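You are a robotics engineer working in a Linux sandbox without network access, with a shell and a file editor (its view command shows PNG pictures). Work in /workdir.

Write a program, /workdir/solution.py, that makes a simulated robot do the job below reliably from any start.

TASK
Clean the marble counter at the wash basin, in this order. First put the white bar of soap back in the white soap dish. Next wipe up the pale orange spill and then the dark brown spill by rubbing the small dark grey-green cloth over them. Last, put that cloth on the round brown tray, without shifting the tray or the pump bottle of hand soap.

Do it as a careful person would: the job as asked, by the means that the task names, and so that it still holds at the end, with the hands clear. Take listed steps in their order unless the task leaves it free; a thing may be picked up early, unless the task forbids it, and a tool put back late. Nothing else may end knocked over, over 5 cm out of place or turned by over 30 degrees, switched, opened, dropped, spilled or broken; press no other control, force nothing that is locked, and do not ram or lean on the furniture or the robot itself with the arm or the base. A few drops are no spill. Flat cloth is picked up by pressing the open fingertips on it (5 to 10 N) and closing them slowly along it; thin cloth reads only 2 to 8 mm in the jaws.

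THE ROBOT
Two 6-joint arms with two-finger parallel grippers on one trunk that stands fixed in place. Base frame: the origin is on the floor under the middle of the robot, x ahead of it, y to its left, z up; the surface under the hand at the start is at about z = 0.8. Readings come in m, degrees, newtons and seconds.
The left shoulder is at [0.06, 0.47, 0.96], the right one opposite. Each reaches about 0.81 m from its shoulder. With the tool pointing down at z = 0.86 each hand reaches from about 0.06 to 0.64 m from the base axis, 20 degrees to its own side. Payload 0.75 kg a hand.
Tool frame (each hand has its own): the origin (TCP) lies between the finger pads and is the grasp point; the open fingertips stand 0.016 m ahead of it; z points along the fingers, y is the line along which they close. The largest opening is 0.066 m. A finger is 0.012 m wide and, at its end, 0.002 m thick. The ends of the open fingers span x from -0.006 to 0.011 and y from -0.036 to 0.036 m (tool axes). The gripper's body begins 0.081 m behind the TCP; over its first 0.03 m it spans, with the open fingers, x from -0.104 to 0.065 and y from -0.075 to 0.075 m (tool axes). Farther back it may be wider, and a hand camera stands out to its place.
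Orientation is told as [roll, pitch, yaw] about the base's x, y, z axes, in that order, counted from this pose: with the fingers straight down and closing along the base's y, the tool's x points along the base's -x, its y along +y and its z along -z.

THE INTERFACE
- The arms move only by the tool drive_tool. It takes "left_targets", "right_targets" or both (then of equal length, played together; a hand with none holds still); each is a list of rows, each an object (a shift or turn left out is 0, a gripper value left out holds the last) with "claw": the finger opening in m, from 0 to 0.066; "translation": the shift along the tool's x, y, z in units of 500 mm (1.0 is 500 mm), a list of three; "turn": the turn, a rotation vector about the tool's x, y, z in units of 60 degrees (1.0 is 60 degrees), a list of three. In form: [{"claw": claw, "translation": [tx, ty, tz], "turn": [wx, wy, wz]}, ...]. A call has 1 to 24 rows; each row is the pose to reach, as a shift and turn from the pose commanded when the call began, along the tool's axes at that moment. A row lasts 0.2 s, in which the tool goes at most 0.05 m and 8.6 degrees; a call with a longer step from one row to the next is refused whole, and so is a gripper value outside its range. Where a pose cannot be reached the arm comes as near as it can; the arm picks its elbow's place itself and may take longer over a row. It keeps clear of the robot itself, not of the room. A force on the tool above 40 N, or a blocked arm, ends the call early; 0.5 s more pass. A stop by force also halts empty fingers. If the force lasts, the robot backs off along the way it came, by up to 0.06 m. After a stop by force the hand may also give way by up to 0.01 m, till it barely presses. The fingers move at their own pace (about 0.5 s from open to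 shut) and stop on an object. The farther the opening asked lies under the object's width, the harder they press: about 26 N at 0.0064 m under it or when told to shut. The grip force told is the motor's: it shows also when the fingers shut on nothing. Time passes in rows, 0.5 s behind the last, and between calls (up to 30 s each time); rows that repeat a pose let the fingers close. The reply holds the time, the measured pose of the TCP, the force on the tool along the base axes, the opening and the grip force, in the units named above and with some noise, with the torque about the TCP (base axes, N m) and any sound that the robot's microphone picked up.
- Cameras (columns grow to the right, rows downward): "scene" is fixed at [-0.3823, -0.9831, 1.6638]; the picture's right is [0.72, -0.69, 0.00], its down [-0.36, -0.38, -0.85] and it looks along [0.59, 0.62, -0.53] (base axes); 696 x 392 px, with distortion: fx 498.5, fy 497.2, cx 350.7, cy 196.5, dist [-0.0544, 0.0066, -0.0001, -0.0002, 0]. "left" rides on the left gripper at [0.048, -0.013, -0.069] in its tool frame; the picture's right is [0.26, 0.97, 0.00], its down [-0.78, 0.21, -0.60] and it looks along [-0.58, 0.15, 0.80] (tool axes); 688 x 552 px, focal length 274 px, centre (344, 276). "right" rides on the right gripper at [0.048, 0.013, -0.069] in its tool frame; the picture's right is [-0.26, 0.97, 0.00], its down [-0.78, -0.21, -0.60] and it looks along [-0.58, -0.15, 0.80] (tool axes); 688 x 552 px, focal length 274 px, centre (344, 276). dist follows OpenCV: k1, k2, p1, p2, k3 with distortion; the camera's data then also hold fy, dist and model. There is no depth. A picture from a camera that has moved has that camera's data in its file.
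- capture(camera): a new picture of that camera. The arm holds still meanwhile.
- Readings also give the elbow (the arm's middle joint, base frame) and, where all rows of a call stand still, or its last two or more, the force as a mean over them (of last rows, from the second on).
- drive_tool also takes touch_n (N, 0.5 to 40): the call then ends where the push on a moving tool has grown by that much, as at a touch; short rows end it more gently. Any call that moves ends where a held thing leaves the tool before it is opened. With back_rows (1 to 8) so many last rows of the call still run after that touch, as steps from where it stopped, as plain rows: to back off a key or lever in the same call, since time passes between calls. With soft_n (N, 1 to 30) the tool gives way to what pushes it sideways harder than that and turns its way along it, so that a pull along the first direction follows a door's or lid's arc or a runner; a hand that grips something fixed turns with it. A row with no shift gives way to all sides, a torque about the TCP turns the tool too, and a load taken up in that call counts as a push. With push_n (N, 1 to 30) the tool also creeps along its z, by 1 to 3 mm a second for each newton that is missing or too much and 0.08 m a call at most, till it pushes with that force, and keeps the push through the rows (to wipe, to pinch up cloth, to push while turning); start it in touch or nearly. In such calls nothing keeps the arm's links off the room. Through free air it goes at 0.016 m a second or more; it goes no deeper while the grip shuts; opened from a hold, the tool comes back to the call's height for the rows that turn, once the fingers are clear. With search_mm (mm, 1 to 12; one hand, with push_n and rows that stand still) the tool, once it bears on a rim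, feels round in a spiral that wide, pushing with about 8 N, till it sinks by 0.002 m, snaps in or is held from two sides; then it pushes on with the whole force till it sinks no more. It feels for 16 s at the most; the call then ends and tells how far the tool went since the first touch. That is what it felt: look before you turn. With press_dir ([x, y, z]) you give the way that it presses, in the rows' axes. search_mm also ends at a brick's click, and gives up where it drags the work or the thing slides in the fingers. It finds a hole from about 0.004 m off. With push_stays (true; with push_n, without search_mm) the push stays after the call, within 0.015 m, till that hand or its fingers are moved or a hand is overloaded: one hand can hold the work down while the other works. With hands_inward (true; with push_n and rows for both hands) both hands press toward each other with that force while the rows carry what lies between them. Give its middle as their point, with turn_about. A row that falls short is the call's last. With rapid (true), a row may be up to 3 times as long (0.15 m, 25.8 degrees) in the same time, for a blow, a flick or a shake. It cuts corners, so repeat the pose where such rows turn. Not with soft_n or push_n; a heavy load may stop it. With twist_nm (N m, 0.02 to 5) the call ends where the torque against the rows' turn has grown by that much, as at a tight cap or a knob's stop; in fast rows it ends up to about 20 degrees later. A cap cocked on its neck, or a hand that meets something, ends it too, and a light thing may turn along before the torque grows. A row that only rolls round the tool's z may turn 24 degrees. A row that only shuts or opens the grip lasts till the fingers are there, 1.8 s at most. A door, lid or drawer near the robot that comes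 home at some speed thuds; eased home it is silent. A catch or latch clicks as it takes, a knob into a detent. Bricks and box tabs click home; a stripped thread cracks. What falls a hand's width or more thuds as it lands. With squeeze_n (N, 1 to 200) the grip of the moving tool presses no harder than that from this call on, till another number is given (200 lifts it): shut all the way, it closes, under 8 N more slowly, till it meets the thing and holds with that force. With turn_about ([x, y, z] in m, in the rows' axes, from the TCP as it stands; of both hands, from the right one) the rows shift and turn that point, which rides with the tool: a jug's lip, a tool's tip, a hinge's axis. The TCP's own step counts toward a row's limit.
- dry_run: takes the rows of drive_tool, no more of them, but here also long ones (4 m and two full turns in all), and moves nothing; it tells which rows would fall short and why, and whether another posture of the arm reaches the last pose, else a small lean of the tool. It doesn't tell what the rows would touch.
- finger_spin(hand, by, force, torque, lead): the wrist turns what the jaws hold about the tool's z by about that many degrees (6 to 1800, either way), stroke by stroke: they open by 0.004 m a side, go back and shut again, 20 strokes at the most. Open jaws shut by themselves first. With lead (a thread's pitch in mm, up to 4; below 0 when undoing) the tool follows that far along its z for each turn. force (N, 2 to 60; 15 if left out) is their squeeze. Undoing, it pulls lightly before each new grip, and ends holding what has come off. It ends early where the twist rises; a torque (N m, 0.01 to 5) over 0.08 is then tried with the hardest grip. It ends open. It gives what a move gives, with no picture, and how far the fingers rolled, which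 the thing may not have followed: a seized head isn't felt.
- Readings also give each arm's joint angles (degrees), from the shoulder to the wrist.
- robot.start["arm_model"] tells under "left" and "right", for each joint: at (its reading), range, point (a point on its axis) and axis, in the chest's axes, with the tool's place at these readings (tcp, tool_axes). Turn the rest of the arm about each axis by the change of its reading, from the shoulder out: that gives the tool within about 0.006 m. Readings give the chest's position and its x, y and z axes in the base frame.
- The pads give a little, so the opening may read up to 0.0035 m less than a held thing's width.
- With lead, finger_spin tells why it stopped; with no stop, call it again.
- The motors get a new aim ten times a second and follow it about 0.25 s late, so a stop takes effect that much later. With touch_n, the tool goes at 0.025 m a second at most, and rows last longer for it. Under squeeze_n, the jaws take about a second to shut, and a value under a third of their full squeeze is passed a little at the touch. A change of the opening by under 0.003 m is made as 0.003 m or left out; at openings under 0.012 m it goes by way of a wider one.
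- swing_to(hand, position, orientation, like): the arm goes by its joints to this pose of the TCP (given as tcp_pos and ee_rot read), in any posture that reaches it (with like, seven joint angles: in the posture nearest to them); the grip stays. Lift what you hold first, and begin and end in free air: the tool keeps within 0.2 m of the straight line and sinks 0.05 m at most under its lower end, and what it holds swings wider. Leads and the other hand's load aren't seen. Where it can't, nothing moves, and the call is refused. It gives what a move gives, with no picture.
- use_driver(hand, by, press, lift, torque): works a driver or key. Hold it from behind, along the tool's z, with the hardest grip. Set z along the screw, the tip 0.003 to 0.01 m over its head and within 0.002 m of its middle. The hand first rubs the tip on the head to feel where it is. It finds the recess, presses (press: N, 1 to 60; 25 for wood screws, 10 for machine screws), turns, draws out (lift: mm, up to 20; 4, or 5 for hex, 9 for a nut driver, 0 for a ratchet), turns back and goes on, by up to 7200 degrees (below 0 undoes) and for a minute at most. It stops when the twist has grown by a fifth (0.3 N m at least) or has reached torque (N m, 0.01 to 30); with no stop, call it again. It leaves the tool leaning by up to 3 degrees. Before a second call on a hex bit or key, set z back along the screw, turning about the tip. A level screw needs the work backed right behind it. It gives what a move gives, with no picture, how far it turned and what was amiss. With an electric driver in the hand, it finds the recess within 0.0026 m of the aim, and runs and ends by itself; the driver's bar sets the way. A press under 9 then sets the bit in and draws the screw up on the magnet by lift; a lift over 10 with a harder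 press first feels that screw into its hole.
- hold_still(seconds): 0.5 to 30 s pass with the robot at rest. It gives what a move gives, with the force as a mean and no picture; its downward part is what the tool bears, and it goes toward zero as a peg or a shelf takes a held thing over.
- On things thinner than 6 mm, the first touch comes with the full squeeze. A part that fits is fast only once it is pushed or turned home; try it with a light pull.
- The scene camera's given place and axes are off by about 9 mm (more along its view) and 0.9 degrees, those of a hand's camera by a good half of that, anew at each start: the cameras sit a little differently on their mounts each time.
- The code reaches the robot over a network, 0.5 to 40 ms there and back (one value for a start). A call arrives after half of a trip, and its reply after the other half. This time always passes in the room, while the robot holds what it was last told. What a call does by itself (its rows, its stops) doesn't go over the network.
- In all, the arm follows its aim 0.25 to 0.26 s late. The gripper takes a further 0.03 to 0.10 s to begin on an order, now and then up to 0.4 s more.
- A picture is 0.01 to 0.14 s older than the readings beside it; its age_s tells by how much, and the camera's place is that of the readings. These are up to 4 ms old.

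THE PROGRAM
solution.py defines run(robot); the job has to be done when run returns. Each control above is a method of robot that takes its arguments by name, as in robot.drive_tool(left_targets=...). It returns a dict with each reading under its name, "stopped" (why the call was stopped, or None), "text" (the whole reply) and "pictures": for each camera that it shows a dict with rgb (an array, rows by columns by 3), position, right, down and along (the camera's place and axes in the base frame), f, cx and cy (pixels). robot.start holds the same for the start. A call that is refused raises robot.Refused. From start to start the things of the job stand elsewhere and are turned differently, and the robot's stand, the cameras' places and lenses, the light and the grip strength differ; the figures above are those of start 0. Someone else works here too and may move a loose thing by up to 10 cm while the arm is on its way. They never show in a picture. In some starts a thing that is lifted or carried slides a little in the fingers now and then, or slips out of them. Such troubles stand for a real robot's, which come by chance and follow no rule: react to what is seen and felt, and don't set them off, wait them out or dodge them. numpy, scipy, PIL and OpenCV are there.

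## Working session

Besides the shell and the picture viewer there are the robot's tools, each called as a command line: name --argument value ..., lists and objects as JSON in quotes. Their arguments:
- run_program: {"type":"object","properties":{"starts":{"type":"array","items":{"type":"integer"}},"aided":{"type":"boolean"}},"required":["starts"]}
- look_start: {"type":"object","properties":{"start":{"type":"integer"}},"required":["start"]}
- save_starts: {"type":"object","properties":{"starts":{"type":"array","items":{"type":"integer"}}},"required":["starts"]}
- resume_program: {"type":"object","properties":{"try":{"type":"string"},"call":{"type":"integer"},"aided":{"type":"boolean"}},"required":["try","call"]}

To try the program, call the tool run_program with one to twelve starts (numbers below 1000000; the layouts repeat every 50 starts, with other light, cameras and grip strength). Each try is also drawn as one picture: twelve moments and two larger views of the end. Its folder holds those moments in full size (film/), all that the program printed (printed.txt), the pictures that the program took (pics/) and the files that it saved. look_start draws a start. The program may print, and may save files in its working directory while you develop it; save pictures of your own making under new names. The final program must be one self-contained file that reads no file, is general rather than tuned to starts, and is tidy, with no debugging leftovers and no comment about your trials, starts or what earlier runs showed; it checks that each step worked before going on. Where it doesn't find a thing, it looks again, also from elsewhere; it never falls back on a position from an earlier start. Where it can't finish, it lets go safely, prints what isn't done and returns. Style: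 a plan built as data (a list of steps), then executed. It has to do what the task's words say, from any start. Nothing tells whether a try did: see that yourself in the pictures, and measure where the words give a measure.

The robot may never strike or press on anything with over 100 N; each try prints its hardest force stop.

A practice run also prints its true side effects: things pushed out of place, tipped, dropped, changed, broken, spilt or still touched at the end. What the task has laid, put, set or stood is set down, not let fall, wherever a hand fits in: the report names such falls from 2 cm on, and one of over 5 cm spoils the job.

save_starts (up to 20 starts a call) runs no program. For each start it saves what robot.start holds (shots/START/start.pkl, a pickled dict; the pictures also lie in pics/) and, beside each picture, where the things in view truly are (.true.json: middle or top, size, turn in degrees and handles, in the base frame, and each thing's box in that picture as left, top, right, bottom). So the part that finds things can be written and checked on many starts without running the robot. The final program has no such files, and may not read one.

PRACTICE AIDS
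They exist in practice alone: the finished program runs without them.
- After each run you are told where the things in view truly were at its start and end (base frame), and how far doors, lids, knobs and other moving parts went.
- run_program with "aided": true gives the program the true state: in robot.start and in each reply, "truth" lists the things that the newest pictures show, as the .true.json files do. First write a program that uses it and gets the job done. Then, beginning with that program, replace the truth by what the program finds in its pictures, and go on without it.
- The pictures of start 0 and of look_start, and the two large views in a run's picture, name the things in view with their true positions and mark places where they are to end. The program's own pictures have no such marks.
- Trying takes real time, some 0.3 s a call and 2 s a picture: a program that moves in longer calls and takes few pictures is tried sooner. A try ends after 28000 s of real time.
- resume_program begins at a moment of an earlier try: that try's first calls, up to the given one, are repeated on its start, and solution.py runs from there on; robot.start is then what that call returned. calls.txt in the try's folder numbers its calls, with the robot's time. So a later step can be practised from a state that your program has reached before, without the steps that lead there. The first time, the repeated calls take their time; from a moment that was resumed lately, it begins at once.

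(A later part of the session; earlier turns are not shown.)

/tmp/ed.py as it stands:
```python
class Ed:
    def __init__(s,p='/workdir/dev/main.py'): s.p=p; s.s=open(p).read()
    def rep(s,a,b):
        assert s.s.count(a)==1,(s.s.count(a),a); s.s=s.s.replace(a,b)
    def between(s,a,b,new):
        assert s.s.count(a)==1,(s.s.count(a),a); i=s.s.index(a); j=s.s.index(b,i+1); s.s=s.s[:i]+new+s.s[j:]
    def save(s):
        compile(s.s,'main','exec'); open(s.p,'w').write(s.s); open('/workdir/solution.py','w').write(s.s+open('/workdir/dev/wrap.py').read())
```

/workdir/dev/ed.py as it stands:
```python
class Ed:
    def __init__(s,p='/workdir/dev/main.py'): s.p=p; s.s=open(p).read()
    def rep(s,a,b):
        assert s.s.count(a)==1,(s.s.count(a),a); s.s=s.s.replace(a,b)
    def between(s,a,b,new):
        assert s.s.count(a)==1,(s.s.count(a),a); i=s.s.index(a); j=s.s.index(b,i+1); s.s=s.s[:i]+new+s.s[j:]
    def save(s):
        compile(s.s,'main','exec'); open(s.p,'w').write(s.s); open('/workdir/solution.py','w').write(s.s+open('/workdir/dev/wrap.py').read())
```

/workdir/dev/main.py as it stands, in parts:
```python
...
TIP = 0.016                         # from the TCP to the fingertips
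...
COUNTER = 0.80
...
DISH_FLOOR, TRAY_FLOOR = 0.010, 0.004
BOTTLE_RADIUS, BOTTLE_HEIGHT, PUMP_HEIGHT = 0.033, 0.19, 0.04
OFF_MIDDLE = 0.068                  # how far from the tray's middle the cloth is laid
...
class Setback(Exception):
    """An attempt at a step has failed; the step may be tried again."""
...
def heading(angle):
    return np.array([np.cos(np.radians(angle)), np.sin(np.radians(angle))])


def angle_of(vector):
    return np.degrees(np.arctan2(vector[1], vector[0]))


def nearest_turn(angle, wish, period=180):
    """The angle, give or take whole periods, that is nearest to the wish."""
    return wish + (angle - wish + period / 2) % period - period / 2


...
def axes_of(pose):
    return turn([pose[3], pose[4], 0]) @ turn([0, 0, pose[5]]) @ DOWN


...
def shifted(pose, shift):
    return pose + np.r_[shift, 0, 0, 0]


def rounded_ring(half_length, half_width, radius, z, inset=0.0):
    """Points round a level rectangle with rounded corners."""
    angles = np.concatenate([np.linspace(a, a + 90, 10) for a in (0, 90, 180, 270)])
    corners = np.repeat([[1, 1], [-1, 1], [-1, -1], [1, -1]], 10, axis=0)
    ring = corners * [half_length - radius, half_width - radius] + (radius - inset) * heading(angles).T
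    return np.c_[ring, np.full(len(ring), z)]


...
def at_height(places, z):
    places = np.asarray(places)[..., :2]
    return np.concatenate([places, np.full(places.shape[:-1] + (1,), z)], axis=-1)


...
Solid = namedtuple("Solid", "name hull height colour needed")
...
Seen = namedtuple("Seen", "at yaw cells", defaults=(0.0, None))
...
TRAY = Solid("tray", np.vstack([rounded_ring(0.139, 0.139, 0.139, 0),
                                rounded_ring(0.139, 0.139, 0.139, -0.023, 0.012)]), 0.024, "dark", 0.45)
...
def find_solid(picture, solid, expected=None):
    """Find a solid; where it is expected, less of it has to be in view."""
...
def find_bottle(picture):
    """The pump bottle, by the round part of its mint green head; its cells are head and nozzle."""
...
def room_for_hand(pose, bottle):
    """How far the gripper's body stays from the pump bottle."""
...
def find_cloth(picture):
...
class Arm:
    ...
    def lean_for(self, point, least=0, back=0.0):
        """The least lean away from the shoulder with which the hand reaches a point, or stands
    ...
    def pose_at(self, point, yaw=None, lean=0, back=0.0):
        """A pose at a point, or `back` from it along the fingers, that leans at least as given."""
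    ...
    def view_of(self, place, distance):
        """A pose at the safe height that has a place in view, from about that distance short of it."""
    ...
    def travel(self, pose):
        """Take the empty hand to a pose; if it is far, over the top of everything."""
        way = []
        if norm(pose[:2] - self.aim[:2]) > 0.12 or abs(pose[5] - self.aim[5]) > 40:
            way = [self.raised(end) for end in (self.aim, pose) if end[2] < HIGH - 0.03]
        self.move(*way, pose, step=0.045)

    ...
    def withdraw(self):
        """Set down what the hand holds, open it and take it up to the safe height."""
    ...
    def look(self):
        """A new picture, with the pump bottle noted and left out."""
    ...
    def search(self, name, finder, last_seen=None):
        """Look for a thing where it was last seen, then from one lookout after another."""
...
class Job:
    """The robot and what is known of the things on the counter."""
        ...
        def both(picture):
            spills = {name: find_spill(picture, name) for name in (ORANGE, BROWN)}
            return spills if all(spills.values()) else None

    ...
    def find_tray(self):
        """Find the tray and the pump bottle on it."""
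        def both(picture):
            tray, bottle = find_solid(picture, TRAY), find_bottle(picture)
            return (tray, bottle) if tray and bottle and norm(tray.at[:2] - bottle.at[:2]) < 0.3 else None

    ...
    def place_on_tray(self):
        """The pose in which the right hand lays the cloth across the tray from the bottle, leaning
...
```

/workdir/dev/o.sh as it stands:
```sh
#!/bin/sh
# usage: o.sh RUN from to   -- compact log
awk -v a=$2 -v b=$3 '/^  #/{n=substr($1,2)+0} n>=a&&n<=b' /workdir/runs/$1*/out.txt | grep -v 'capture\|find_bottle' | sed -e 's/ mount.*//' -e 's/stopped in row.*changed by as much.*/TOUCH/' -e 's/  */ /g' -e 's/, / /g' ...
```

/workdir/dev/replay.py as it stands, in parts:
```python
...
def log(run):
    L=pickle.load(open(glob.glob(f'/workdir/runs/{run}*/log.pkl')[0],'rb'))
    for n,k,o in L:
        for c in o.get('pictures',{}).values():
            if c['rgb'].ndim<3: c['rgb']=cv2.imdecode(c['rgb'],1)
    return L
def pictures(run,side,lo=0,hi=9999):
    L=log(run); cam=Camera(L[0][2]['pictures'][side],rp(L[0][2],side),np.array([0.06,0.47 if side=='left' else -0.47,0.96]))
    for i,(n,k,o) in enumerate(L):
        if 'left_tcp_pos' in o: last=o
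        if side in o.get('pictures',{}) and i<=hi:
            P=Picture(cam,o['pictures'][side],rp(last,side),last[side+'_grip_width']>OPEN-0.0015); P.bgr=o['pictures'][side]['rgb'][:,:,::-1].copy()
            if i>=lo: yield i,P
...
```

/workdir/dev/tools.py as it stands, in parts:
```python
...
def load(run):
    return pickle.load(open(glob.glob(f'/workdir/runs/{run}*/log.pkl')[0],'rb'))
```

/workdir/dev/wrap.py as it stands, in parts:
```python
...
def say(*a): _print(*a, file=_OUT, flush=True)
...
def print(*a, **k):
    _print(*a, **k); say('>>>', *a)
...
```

View /workdir/viz/a.png

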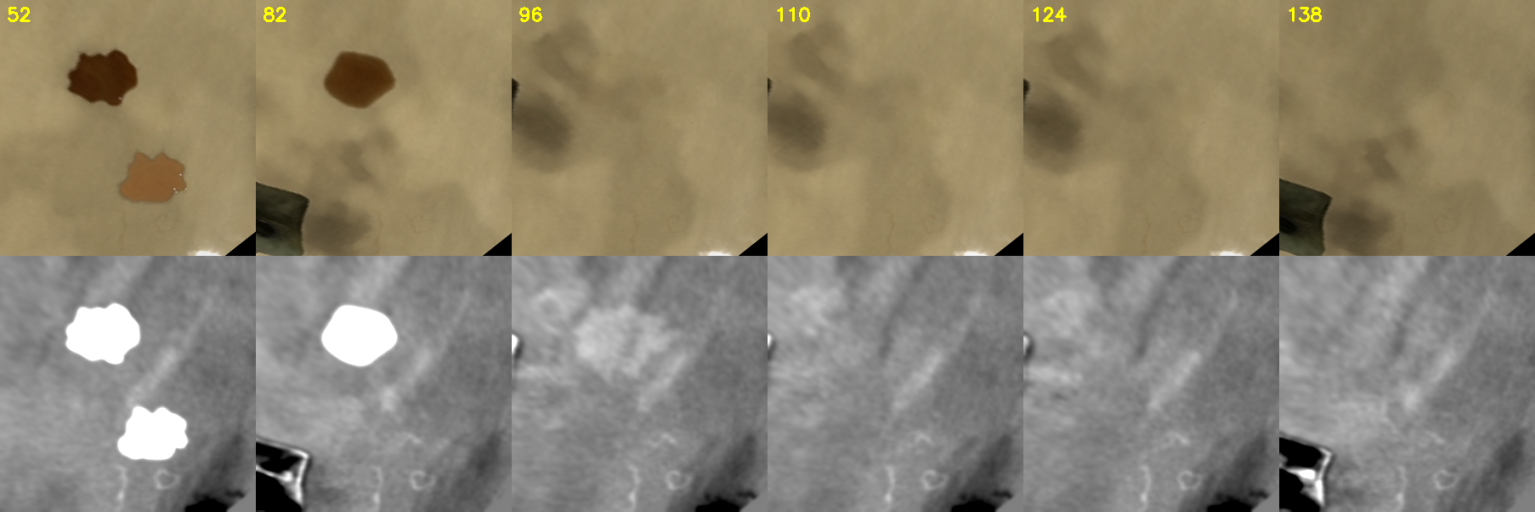

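```bash
cd /workdir/dev; cat > /tmp/e.py <<'E'
from ed import Ed
e=Ed()
e.between('    def find_tray','    def tray_is_known','''    def find_tray(self):
        """Find the tray, and from over it the pump bottle."""
        arm = self.right
        tray, self.tray = self.tray or arm.search("tray", partial(find_solid, solid=TRAY)), None
        for distance, roll in ((0.12, 0), (0.04, 20), (0.16, -20)):
            arm.travel(arm.view_of(tray.at, distance) + [0, 0, 0.06, 0, 0, roll])
            picture = arm.look()
            seen, bottle = find_solid(picture, TRAY), find_bottle(picture)
            if seen and bottle and norm(seen.at[:2] - bottle.at[:2]) < 0.3:
                self.tray, self.bottle = seen, bottle
                return picture
        raise Setback("the tray with the pump bottle isn't where it was seen")

''')
e.rep('''        self.find_tray()
        cloth = find_cloth(self.right.look())
        if not cloth:''','''        cloth = find_cloth(self.find_tray())
        if not cloth:''')
e.rep('"""Find the tray, and from over it the pump bottle."""','"""Find the tray, and from over it the pump bottle. Returns the picture that shows both."""')
e.rep('for lane in (*lanes, *lanes[::-1]) for end','for lane in (*lanes, *lanes[::-1]) * WIPE_ROUNDS for end')
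e.rep('LANE = 0.025                        # distance between the strokes of a wipe\n','LANE = 0.025                        # distance between the strokes of a wipe\nWIPE_ROUNDS = 2\n')
e.rep("OFF_MIDDLE = 0.068 ","OFF_MIDDLE = 0.063 ")
e.rep('''HANG = {''','''CLOTH_TRAIL = 0.022                 # how far along the tool's x the held cloth's middle is
HANG = {''')
e.between('    def pick_cloth','        arm.withdraw()\n        self.cloth = arm.search','''    def pinch_pose(self, arm, cloth, back):
        """A pose some way back from the cloth, leaning away from the shoulder. At the tray it leans
        away from the bottle instead, so that the fingers close along the rim, not across it."""
        if norm(cloth.at[:2] - self.tray.at[:2]) > TRAY_RADIUS + 0.06:
            return arm.pose_at(cloth.at, lean=arm.lean_for(cloth.at, 25), back=TIP + back)
        bearing = arm.bearing(cloth.at)
        toward = nearest_turn(angle_of(self.bottle.at - cloth.at), bearing, 360)
        for yaw in (toward, toward - 180 * np.sign(toward - bearing)):
            yaw = np.clip(yaw, bearing - MOST_ROLL, bearing + MOST_ROLL)
            pose = np.r_[cloth.at, 22 * heading(nearest_turn(yaw, toward) - 90), yaw]
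            if room_for_hand(shifted(pose, -TIP * axes_of(pose)[:, 2]), self.bottle) > 0.012:
                return shifted(pose, -(TIP + back) * axes_of(pose)[:, 2])
        raise Setback("there is no room for the hand beside the pump bottle")

    def pick_cloth(self, arm):
        pose_for = partial(self.pinch_pose, arm)
''')
e.rep('''        if room_for_hand(pose_for(self.cloth, 0), self.bottle) < 0.005:
            raise Setback("there is no room for the hand beside the pump bottle")
''','')
e.rep('if abs(yaw - bearing) < 150 and','if abs(yaw - bearing) < MOST_ROLL and')
e.rep('MOST_LAG = ','MOST_ROLL = 160                     # of the wrist, either way\nMOST_LAG = ')
e.rep('OFF_MIDDLE = ','TRAY_RADIUS = 0.139\nOFF_MIDDLE = ')
e.rep('''TRAY = Solid("tray", np.vstack([rounded_ring(0.139, 0.139, 0.139, 0),
                                rounded_ring(0.139, 0.139, 0.139, -0.023, 0.012)]), 0.024, "dark", 0.45)''',
'''TRAY = Solid("tray", np.vstack([circle(TRAY_RADIUS, 0), circle(TRAY_RADIUS - 0.012, -0.023)]), 0.024, "dark", 0.45)''')
e.rep('''def outside_hull''','''def circle(radius, z):
    return rounded_ring(radius, radius, radius, z)


def outside_hull''')
e.rep('''    radius = BOTTLE_RADIUS + 0.01
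    return np.vstack([rounded_ring(radius, radius, radius, z) + at_height(bottle.at, COUNTER)
''','''    return np.vstack([circle(BOTTLE_RADIUS + 0.01, z) + at_height(bottle.at, COUNTER)
''')
e.rep('''        pose = np.r_[self.tray.at[:2] - OFF_MIDDLE * heading(toward), COUNTER + TRAY_FLOOR + HANG["cloth"], turned]
''','''        place = self.tray.at[:2] - OFF_MIDDLE * heading(toward) + CLOTH_TRAIL * heading(turned[2])
        pose = np.r_[place, COUNTER + TRAY_FLOOR + HANG["cloth"], turned]
''')
e.rep('''        reach = norm(cloth.cells - self.tray.at[:2], axis=1)
        return norm(cloth.at[:2] - self.tray.at[:2]) < 0.085 and np.mean(reach < TRAY.hull[:, 0].max()) > 0.9''',
'''        inside = norm(cloth.cells - self.tray.at[:2], axis=1) < TRAY_RADIUS
        return norm(cloth.at[:2] - self.tray.at[:2]) < 0.08 and inside.mean() > 0.95''')
e.save()
E
./py /tmp/e.py; ./py /tmp/a.py >/dev/null;  cat > /tmp/a.py <<'E'
from replay import *
L=log('007')
class R: start=L[0][2]
job=Job(R)
p=[p for n,p in pictures('007','right',0,10)][-1]
b=find_bottle(p)
job.tray=Seen(np.array([.38,-.22,.824])); at=job.tray.at+[.04,.025,.166]
job.bottle=Seen(at,cells=b.cells-b.at[:2]+at[:2])
arm=job.right
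arm.aim=arm.pose_at(np.array([.316,.055,.9]),lean=25)
p,a=job.place_on_tray()
way=np.linspace(arm.aim,a,12)
print((p[:2]-job.tray.at[:2]).round(3),p[5].round(),room_for_hand(p,job.bottle).round(3),[int(1000*room_for_hand(w,job.bottle)) for w in way])
for off in [(-.05,-.03),(-.04,-.06),(-.04,-.02),(-.07,0),(-.1,0.05),(-.08,.1),(-.05,.14),(-.11,-.07),(-.13,0),(0,.17),(0,.2)]:
    c=Seen(at_height(job.tray.at[:2]+off,0.812))
    try:
        p=job.pinch_pose(arm,c,0); print(off,p.round(3),round(p[5]-arm.bearing(p)),room_for_hand(p,job.bottle).round(3))
    except Setback as e: print(off,e)
E
./py /tmp/a.py
```

```text
[-0.065 -0.015] 122.0 0.027 [110, 94, 79, 65, 56, 49, 50, 53, 57, 67, 78, 94]
(-0.05, -0.03) [  0.324  -0.252   0.827   7.234 -20.777 199.197] 160 0.038
(-0.04, -0.06) [   0.336   -0.285    0.827   17.84   -12.874 -125.817] -160 0.05
(-0.04, -0.02) [  0.334  -0.242   0.827   7.316 -20.748 199.423] 160 0.025
(-0.07, 0) [  0.304  -0.221   0.827   4.876 -21.453 192.804] 147 0.047
(-0.1, 0.05) [  0.274  -0.169   0.827  -3.867 -21.657 -10.125] -65 0.026
(-0.08, 0.1) [  0.295  -0.117   0.827 -11.66  -18.656 -32.005] -88 0.025
(-0.05, 0.14) [  0.326  -0.075   0.827 -17.325 -13.559 -51.953] -108 0.029
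(-0.11, -0.07) [  0.265  -0.293   0.827  11.771 -18.586  32.347] -8 0.061
(-0.13, 0) [  0.244  -0.221   0.827   3.201 -21.766   8.366] -45 0.055
(0, 0.17) [  0.378  -0.044   0.827 -21.208  -5.85  -74.578] -128 0.033
(0, 0.2) [  0.376  -0.026   0.827  20.378 -14.483  54.597] 0 0.027
```

```bash
cd /workdir/dev; cat > /tmp/e.py <<'E'
from ed import Ed
e=Ed()
e.rep('''        """Play poses as rows, in as many calls as they need."""
''','''        """Play poses as rows, in as many calls as they need, unless they lead into the pump bottle."""
        if self.job.bottle:
            now, *ahead = (room_for_hand(pose, self.job.bottle) for pose in [self.aim, *poses])
            if min(ahead) < min(now - 0.003, 0):
                raise Setback(f"the pump bottle is in the {self.side} hand's way")
''')
e.save()
E
./py /tmp/e.py; cd ..; cat > /tmp/x.py <<'E'

PLAN=[s for s in PLAN if 'wipe' not in s.task and 'soap' not in s.task]
_place=Job.place_on_tray
def _bad(self):
    pose,app=_place(self)
    if not hasattr(self,'_n'):
        self._n=1
        k=int(self.robot.start['left_tcp_pos'][0]*1e4)%4
        off=[(-0.125,0.0),(-0.08,0.09),(-0.06,-0.085),(-0.10,0.04)][k]
        say('BAD',off)
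        pose=np.r_[self.tray.at[:2]+off+CLOTH_TRAIL*heading(pose[5]),pose[2]+0.012,pose[3:]]
        app=np.r_[pose[:2],app[2:]]
    return pose,app
Job.place_on_tray=_bad
E
cat dev/main.py /tmp/x.py dev/wrap.py > solution.py; for s in 19 2 4 5 8 9 12 14; do python3 -c "
import pickle;d=pickle.load(open('shots/$s/start.pkl','rb'));print($s,int(d['left_tcp_pos'][0]*1e4)%4)"; done
```

```text
19 0
2 0
4 3
5 2
8 1
9 2
12 0
14 0
```

run_program --starts '[19,4,5,8]'

```text
start 19: the program ran to its end; ended at 143 s after 100 calls; force stops 0; side effects: none; picture: runs/013_start19/film.png
truly, at the start (base frame, m): bar of soap middle [0.409, -0.621, 0.815], turned -129.0 degrees; soap dish top [0.573, -0.532, 0.81], turned -12.0 degrees; cleaning cloth middle [0.694, 0.411, 0.81], its own corners [[0.642, 0.467, 0.818], [0.648, 0.475, 0.822], [0.726, 0.47, 0.803], [0.723, 0.464, 0.801]], 18% lying open; round tray top [0.38, -0.27, 0.804], turned -90.0 degrees; soap pump middle [0.419, -0.243, 0.98], slid to -0.0 (shut 0.0, open 0.012); pump collar middle [0.42, -0.245, 0.883], turned -90.0 degrees; hand soap bottle middle [0.42, -0.245, 0.871], turned -90.0 degrees; round tray middle [0.38, -0.27, 0.812], turned -90.0 degrees; soap dish middle [0.573, -0.532, 0.812], turned -12.0 degrees; sponge middle [0.67, -0.38, 0.816]; toothbrush middle [0.69, -0.57, 0.808], turned -82.0 degrees
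truly, at the end (base frame, m): bar of soap middle [0.409, -0.621, 0.815], turned -129.0 degrees; soap dish top [0.573, -0.532, 0.81], turned -12.0 degrees; cleaning cloth middle [0.343, -0.298, 0.822], its own corners [[0.368, -0.234, 0.808], [0.39, -0.247, 0.806], [0.384, -0.319, 0.805], [0.384, -0.308, 0.805]], 16% lying open; round tray top [0.388, -0.265, 0.804], turned -93.0 degrees; soap pump middle [0.428, -0.241, 0.98], slid to -0.0 (shut 0.0, open 0.012); hand soap bottle middle [0.428, -0.242, 0.871], turned -92.0 degrees; round tray middle [0.388, -0.265, 0.812], turned -93.0 degrees; soap dish middle [0.573, -0.532, 0.812], turned -12.0 degrees; sponge middle [0.67, -0.38, 0.816]; left towel ring middle [0.404, 0.394, 0.657], turned to 0.0 degrees (shut 0.0, open 90.0)
truly, parts that move: soap pump slides from 0 (shut) to 12 (open) mm: -0 at the start, -0 to -0 on the way, -0 at the end; left towel ring turns from 0 (shut) to 90 (open) degrees: 0 at the start, 0 to 0 on the way, 0 at the end; tap lever turns from 0 (shut) to 25 (open) degrees: -0 at the start, -0 to -0 on the way, -0 at the end; tap temperature swivel turns from -40 (shut) to 40 (open) degrees: 14 at the start, 14 to 14 on the way, 14 at the end; pop-up waste slides from 0 (shut) to 11 (open) mm: -0 at the start, -0 to -0 on the way, -0 at the end; top drawer unit drawer slides from 0 (shut) to 333 (open) mm: 0 at the start, 0 to 0 on the way, 0 at the end; second drawer unit drawer slides from 0 (shut) to 333 (open) mm: 0 at the start, 0 to 0 on the way, 0 at the end
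put the cloth on the tray: not achieved yet
The job is done.

start 4: the program ran to its end; ended at 152 s after 103 calls; force stops 0; side effects: none; picture: runs/013_start4/film.png
truly, at the start (base frame, m): bar of soap middle [0.428, -0.496, 0.815], turned -159.0 degrees; soap dish top [0.593, -0.461, 0.81], turned -90.0 degrees; cleaning cloth middle [0.745, 0.461, 0.81], its own corners [[0.692, 0.516, 0.818], [0.698, 0.525, 0.822], [0.776, 0.519, 0.803], [0.773, 0.514, 0.801]], 18% lying open; round tray top [0.43, -0.22, 0.804], turned -90.0 degrees; soap pump middle [0.469, -0.193, 0.98], slid to -0.0 (shut 0.0, open 0.012); pump collar middle [0.47, -0.195, 0.883], turned -90.0 degrees; hand soap bottle middle [0.47, -0.195, 0.871], turned -90.0 degrees; round tray middle [0.43, -0.22, 0.812], turned -90.0 degrees
truly, at the end (base frame, m): bar of soap middle [0.428, -0.496, 0.815], turned -159.0 degrees; soap dish top [0.593, -0.461, 0.81], turned -90.0 degrees; cleaning cloth middle [0.383, -0.254, 0.823], its own corners [[0.332, -0.226, 0.839], [0.343, -0.214, 0.835], [0.39, -0.208, 0.808], [0.376, -0.21, 0.807]], 16% lying open; round tray top [0.43, -0.22, 0.804], turned -90.0 degrees; soap pump middle [0.469, -0.193, 0.98], slid to -0.0 (shut 0.0, open 0.012); pump collar middle [0.469, -0.195, 0.883], turned -90.0 degrees; hand soap bottle middle [0.469, -0.195, 0.871], turned -90.0 degrees; round tray middle [0.43, -0.22, 0.812], turned -90.0 degrees; soap dish middle [0.593, -0.461, 0.812], turned -90.0 degrees; left towel ring middle [0.454, 0.444, 0.657], turned to 0.0 degrees (shut 0.0, open 90.0)
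truly, parts that move: soap pump slides from 0 (shut) to 12 (open) mm: -0 at the start, -0 to -0 on the way, -0 at the end; left towel ring turns from 0 (shut) to 90 (open) degrees: 0 at the start, 0 to 0 on the way, 0 at the end; tap lever turns from 0 (shut) to 25 (open) degrees: -0 at the start, -0 to -0 on the way, -0 at the end; tap temperature swivel turns from -40 (shut) to 40 (open) degrees: 14 at the start, 14 to 14 on the way, 14 at the end; pop-up waste slides from 0 (shut) to 11 (open) mm: -0 at the start, -0 to -0 on the way, -0 at the end; top drawer unit drawer slides from 0 (shut) to 333 (open) mm: 0 at the start, 0 to 0 on the way, 0 at the end
put the cloth on the tray: not achieved yet
The job is done.

start 5: the program ran to its end; ended at 142 s after 98 calls; force stops 0; side effects: none; picture: runs/013_start5/film.png
truly, at the start (base frame, m): bar of soap middle [0.337, -0.558, 0.815], turned 30.0 degrees; soap dish top [0.657, -0.472, 0.81], turned -94.0 degrees; cleaning cloth middle [0.744, 0.461, 0.81], its own corners [[0.692, 0.517, 0.818], [0.698, 0.525, 0.822], [0.776, 0.52, 0.803], [0.773, 0.514, 0.801]], 18% lying open; round tray top [0.43, -0.22, 0.804], turned -90.0 degrees; soap pump middle [0.469, -0.193, 0.98], slid to -0.0 (shut 0.0, open 0.012); pump collar middle [0.47, -0.195, 0.883], turned -90.0 degrees; hand soap bottle middle [0.47, -0.195, 0.871], turned -90.0 degrees; round tray middle [0.43, -0.22, 0.812], turned -90.0 degrees; soap dish middle [0.657, -0.472, 0.812], turned -94.0 degrees; sponge middle [0.72, -0.33, 0.816]; toothbrush middle [0.74, -0.52, 0.808], turned -82.0 degrees
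truly, at the end (base frame, m): bar of soap middle [0.337, -0.558, 0.815], turned 30.0 degrees; soap dish top [0.657, -0.472, 0.81], turned -94.0 degrees; cleaning cloth middle [0.374, -0.258, 0.824], its own corners [[0.365, -0.265, 0.805], [0.332, -0.252, 0.805], [0.386, -0.232, 0.815], [0.388, -0.249, 0.808]], 14% lying open; soap pump middle [0.466, -0.19, 0.98], slid to -0.0 (shut 0.0, open 0.012); pump collar middle [0.466, -0.192, 0.883], turned -89.0 degrees; round tray middle [0.427, -0.217, 0.812], turned -89.0 degrees; soap dish middle [0.657, -0.472, 0.812], turned -94.0 degrees; left towel ring middle [0.454, 0.444, 0.657], turned to 0.0 degrees (shut 0.0, open 90.0)
truly, parts that move: soap pump slides from 0 (shut) to 12 (open) mm: -0 at the start, -0 to -0 on the way, -0 at the end; left towel ring turns from 0 (shut) to 90 (open) degrees: 0 at the start, 0 to 0 on the way, 0 at the end; tap lever turns from 0 (shut) to 25 (open) degrees: -0 at the start, -0 to -0 on the way, -0 at the end; pop-up waste slides from 0 (shut) to 11 (open) mm: -0 at the start, -0 to -0 on the way, -0 at the end; second drawer unit drawer slides from 0 (shut) to 333 (open) mm: 0 at the start, 0 to 0 on the way, 0 at the end
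put the cloth on the tray: not achieved yet
The job is done.

start 8: the program ran to its end; ended at 168 s after 118 calls; force stops 0; side effects: none; picture: runs/013_start8/film.png
truly, at the start (base frame, m): bar of soap middle [0.36, -0.5, 0.815], turned -166.0 degrees; soap dish top [0.539, -0.539, 0.81], turned 42.0 degrees; cleaning cloth middle [0.695, 0.461, 0.81], its own corners [[0.642, 0.516, 0.818], [0.648, 0.525, 0.822], [0.726, 0.519, 0.803], [0.723, 0.514, 0.801]], 18% lying open; round tray top [0.38, -0.22, 0.804], turned -90.0 degrees; soap pump middle [0.419, -0.193, 0.98], slid to -0.0 (shut 0.0, open 0.012); pump collar middle [0.42, -0.195, 0.883], turned -90.0 degrees; hand soap bottle middle [0.42, -0.195, 0.871], turned -90.0 degrees; round tray middle [0.38, -0.22, 0.812], turned -90.0 degrees; sponge middle [0.67, -0.33, 0.816]; soap dish middle [0.539, -0.539, 0.812], turned 42.0 degrees
truly, at the end (base frame, m): bar of soap middle [0.36, -0.5, 0.815], turned -166.0 degrees; soap dish top [0.539, -0.539, 0.81], turned 42.0 degrees; cleaning cloth middle [0.322, -0.225, 0.823], its own corners [[0.265, -0.182, 0.834], [0.275, -0.172, 0.827], [0.335, -0.181, 0.805], [0.329, -0.2, 0.815]], 16% lying open; round tray top [0.377, -0.216, 0.804], turned -92.0 degrees; soap pump middle [0.417, -0.191, 0.98], slid to -0.0 (shut 0.0, open 0.012); pump collar middle [0.418, -0.192, 0.883], turned -92.0 degrees; hand soap bottle middle [0.418, -0.192, 0.871], turned -92.0 degrees; round tray middle [0.377, -0.216, 0.812], turned -92.0 degrees; soap dish middle [0.539, -0.539, 0.812], turned 42.0 degrees; sponge middle [0.67, -0.33, 0.816]; left towel ring middle [0.404, 0.444, 0.657], turned to 0.0 degrees (shut 0.0, open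 90.0); toothbrush middle [0.69, -0.52, 0.808], turned -82.0 degrees
truly, parts that move: soap pump slides from 0 (shut) to 12 (open) mm: -0 at the start, -0 to -0 on the way, -0 at the end; left towel ring turns from 0 (shut) to 90 (open) degrees: 0 at the start, 0 to 0 on the way, 0 at the end; tap lever turns from 0 (shut) to 25 (open) degrees: -0 at the start, -0 to -0 on the way, -0 at the end; tap temperature swivel turns from -40 (shut) to 40 (open) degrees: 14 at the start, 14 to 14 on the way, 14 at the end; pop-up waste slides from 0 (shut) to 11 (open) mm: -0 at the start, -0 to -0 on the way, -0 at the end
put the cloth on the tray: stopped in row 7 (right hand): the held thing left the tool; the commanded pose is now the measured one
put the cloth on the tray: not achieved yet
The job is done.
```

```bash
cd /workdir; dev/o.sh 013_start19 72 92 | cut -c1-150; echo; dev/o.sh 013_start8 52 80 | cut -c1-190
```

```text
 find_solid tray [ 0.3802 -0.2785 0.824 ] 0.1 err [-0.3 -0.8 -1.5 1.9 -2.4 -0.3]
 #73 t102.2 drive r 5 [0.2357 -0.2927 1.0905] [-0.1 7.8 45.2] F [-1.1 -1.9 1.2] w 0.0655 
 find_cloth [ 0.242 -0.3029 0.812 ] 0.0 2529 err [-0.3 -0.8 -1.5 1.9 -2.4 -0.3]
 #75 t104.5 drive r 7 [0.1748 -0.321 0.9817] [-3.8 -19.3 15.7] F [4.4 8.8 4.0] w 0.0655 
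 find_cloth [ 0.2619 -0.2995 0.812 ] 0.0 3198 err [-0. -0.7 -1.5 2.2 -2.5 -0.9]
 #77 t105.9 drive r 3 [0.2192 -0.3121 0.925] [-1.5 -21.0 15.6] F [-2.7 0.0 8.1] w 0.0655 
 find_cloth [ 0.2562 -0.3006 0.812 ] 0.0 3251 err [ 0.2 -0.7 -1.4 2.3 -2.7 -1.4]
 #79 t107.5 drive r 4 [0.2505 -0.3025 0.8635] [-2.9 -20.2 16.2] F [-1.6 1.8 7.8] w 0.0655 
 #80 t109.2 drive r 8 {touch_n: 6} [0.2518 -0.3016 0.8474] [-2.8 -20.1 16.4] F [-0.8 -1.2 -0.4] w 0.0655 TOUCH
 #81 t110.2 drive r 5 {touch_n: 9} [0.2521 -0.3006 0.8471] [-2.8 -20.2 16.7] F [-0.5 0.2 -0.9] w 0.0655 TOUCH
 #82 t111.3 drive r 5 {touch_n: 12} [0.252 -0.3005 0.8467] [-2.8 -20.1 16.6] F [-0.3 1.1 -2.5] w 0.0653 TOUCH
 cloth_share 0.998109640831758
 #84 t114.4 drive r 12 {push_n: 8} [0.2537 -0.299 0.846] [-2.2 -21.0 16.2] F [-9.2 -4.6 19.3] w 0.0655 
 #85 t119.1 drive r 16 {push_n: 8} [0.2544 -0.2987 0.8459] [-2.1 -21.3 15.8] F [-4.2 -0.6 13.5] w 0.0187 
 #86 t120.2 drive r 3 [0.2489 -0.3039 0.8871] [-3.5 -19.1 16.4] F [2.1 2.1 -11.0] w 0.018 
 #87 t121.0 swing r 0 [0.2477 -0.3052 0.8919] [-3.8 -18.2 16.4] F [-0.5 1.8 -9.6] w 0.018 
 #88 t124.1 drive r 13 [0.2861 -0.3631 0.8947] [20.8 -0.5 -55.9] F [8.9 6.0 -1.9] w 0.0175 
 #89 t124.9 drive r 1 [0.2861 -0.3635 0.8947] [20.8 -0.5 -56.0] F [6.0 4.6 -3.6] w 0.0175 
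 #90 t126.4 drive r 5 [0.3353 -0.3337 0.898] [19.0 -1.4 -57.7] F [-9.9 -5.9 -1.7] w 0.0175 
 #91 t127.3 drive r 2 [0.3426 -0.3294 0.8753] [19.4 -1.1 -58.4] F [0.9 -0.1 6.2] w 0.0175 
 #92 t129.2 drive r 7 {touch_n: 6} [0.339 -0.3303 0.8449] [19.5 -0.9 -58.8] F [-0.1 0.7 7.8] w 0.0175 

 #52 t68.4 drive r 8 {touch_n: 6} [0.3167 0.0728 0.8346] [3.1 -27.5 63.5] F [1.9 4.6 0.8] w 0.0658 TOUCH
 #53 t69.3 drive r 2 {touch_n: 9} [0.3179 0.0749 0.8357] [3.1 -28.3 63.6] F [2.8 6.6 3.6] w 0.066 
 cloth_share 1.0
 #55 t72.3 drive r 12 {push_n: 8} [0.3197 0.0791 0.8304] [2.9 -29.9 63.8] F [-0.3 0.4 12.8] w 0.0658 
 #56 t75.6 drive r 16 {push_n: 8} [0.3223 0.0793 0.8297] [2.7 -30.3 63.8] F [2.5 6.7 2.3] w 0.0296 stopped in row 7 (right hand): the held thing left the tool; the commanded pose is now the 
>>> put the cloth on the tray: stopped in row 7 (right hand): the held thing left the tool; the commanded pose is now the measured one
 #57 t76.9 drive r 3 [0.3223 0.0789 0.8295] [2.6 -30.2 63.9] F [2.2 2.7 -0.1] w 0.0655 
 #58 t80.2 drive r 14 [0.3129 0.0606 1.0808] [2.6 -29.3 64.1] F [-3.9 -8.2 -9.4] w 0.0655 
 #59 t81.0 swing r 0 [0.3136 0.0605 1.0819] [2.6 -29.4 63.8] F [2.0 4.8 5.9] w 0.0655 
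 #60 t83.3 drive r 9 [0.2921 -0.2882 1.1427] [0.1 -12.5 38.3] F [10.8 7.8 8.6] w 0.0655 
 find_solid tray [ 0.3814 -0.2213 0.824 ] -2.8 err [-0. 0.6 0.9 -2.9 1.6 -0.7]
 #62 t85.6 drive r 8 [0.2736 -0.0161 1.0832] [0.1 -9.2 64.3] F [-9.7 -22.1 -13.3] w 0.0655 
 find_cloth [0.3152 0.0703 0.812 ] 0.0 2063 err [-0. 0.6 0.7 -2.8 1.6 -1.1]
 #64 t87.2 drive r 4 [0.2815 0.0011 0.9651] [2.4 -25.4 65.0] F [8.0 18.7 1.3] w 0.0655 
 find_cloth [0.3174 0.0747 0.812 ] 0.0 2394 err [-0.1 0.5 0.8 -3. 1.5 -1.4]
 #66 t88.4 drive r 3 [0.2942 0.0261 0.9154] [3.2 -28.0 64.0] F [-8.5 -15.1 0.7] w 0.0655 
 find_cloth [0.3187 0.0783 0.812 ] 0.0 2621 err [-0.2 0.4 0.7 -3.2 1.2 -2. ]
 #68 t89.9 drive r 4 [0.3177 0.0716 0.8605] [2.7 -27.1 63.7] F [-8.2 -18.7 1.0] w 0.0655 
 #69 t91.4 drive r 8 {touch_n: 6} [0.318 0.0732 0.8504] [2.6 -26.9 63.8] F [-0.4 -3.0 -2.6] w 0.0655 TOUCH
 #70 t92.7 drive r 4 {touch_n: 9} [0.3174 0.0761 0.8489] [2.9 -27.6 64.1] F [2.5 5.0 6.2] w 0.0655 
 cloth_share 1.0
 #72 t95.7 drive r 12 {push_n: 8} [0.3189 0.0786 0.8291] [2.7 -28.8 64.4] F [-1.1 -0.7 11.4] w 0.0655 
 #73 t99.8 drive r 16 {push_n: 8} [0.3226 0.0782 0.8287] [2.6 -29.3 64.0] F [1.9 1.3 12.8] w 0.0185 
BAD (-0.08 0.09)
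 #74 t101.2 drive r 4 [0.3163 0.0691 0.8561] [2.8 -24.6 63.9] F [0.3 -2.5 -8.9] w 0.0179 
 #75 t102.3 drive r 3 [0.317 0.0705 0.8988] [2.7 -24.6 63.9] F [-0.3 -1.5 -8.7] w 0.0179 
 #76 t103.1 swing r 0 [0.3175 0.075 0.8935] [3.1 -26.8 64.0] F [3.6 6.1 5.0] w 0.0179 
 #77 t106.2 drive r 13 [0.2862 -0.1148 0.8838] [-19.9 0.2 126.4] F [3.5 9.9 -5.9] w 0.0169 
 #78 t106.9 drive r 1 [0.2862 -0.1152 0.8838] [-19.9 0.3 126.5] F [3.4 8.2 -7.2] w 0.0169 
 #79 t107.8 drive r 2 [0.2862 -0.1157 0.8856] [-20.0 -3.1 127.2] F [6.3 15.6 -3.1] w 0.0169 
 #80 t108.5 drive r 1 [0.288 -0.1131 0.8798] [-22.9 -3.8 128.4] F [4.3 9.5 0.3] w 0.0169 
```

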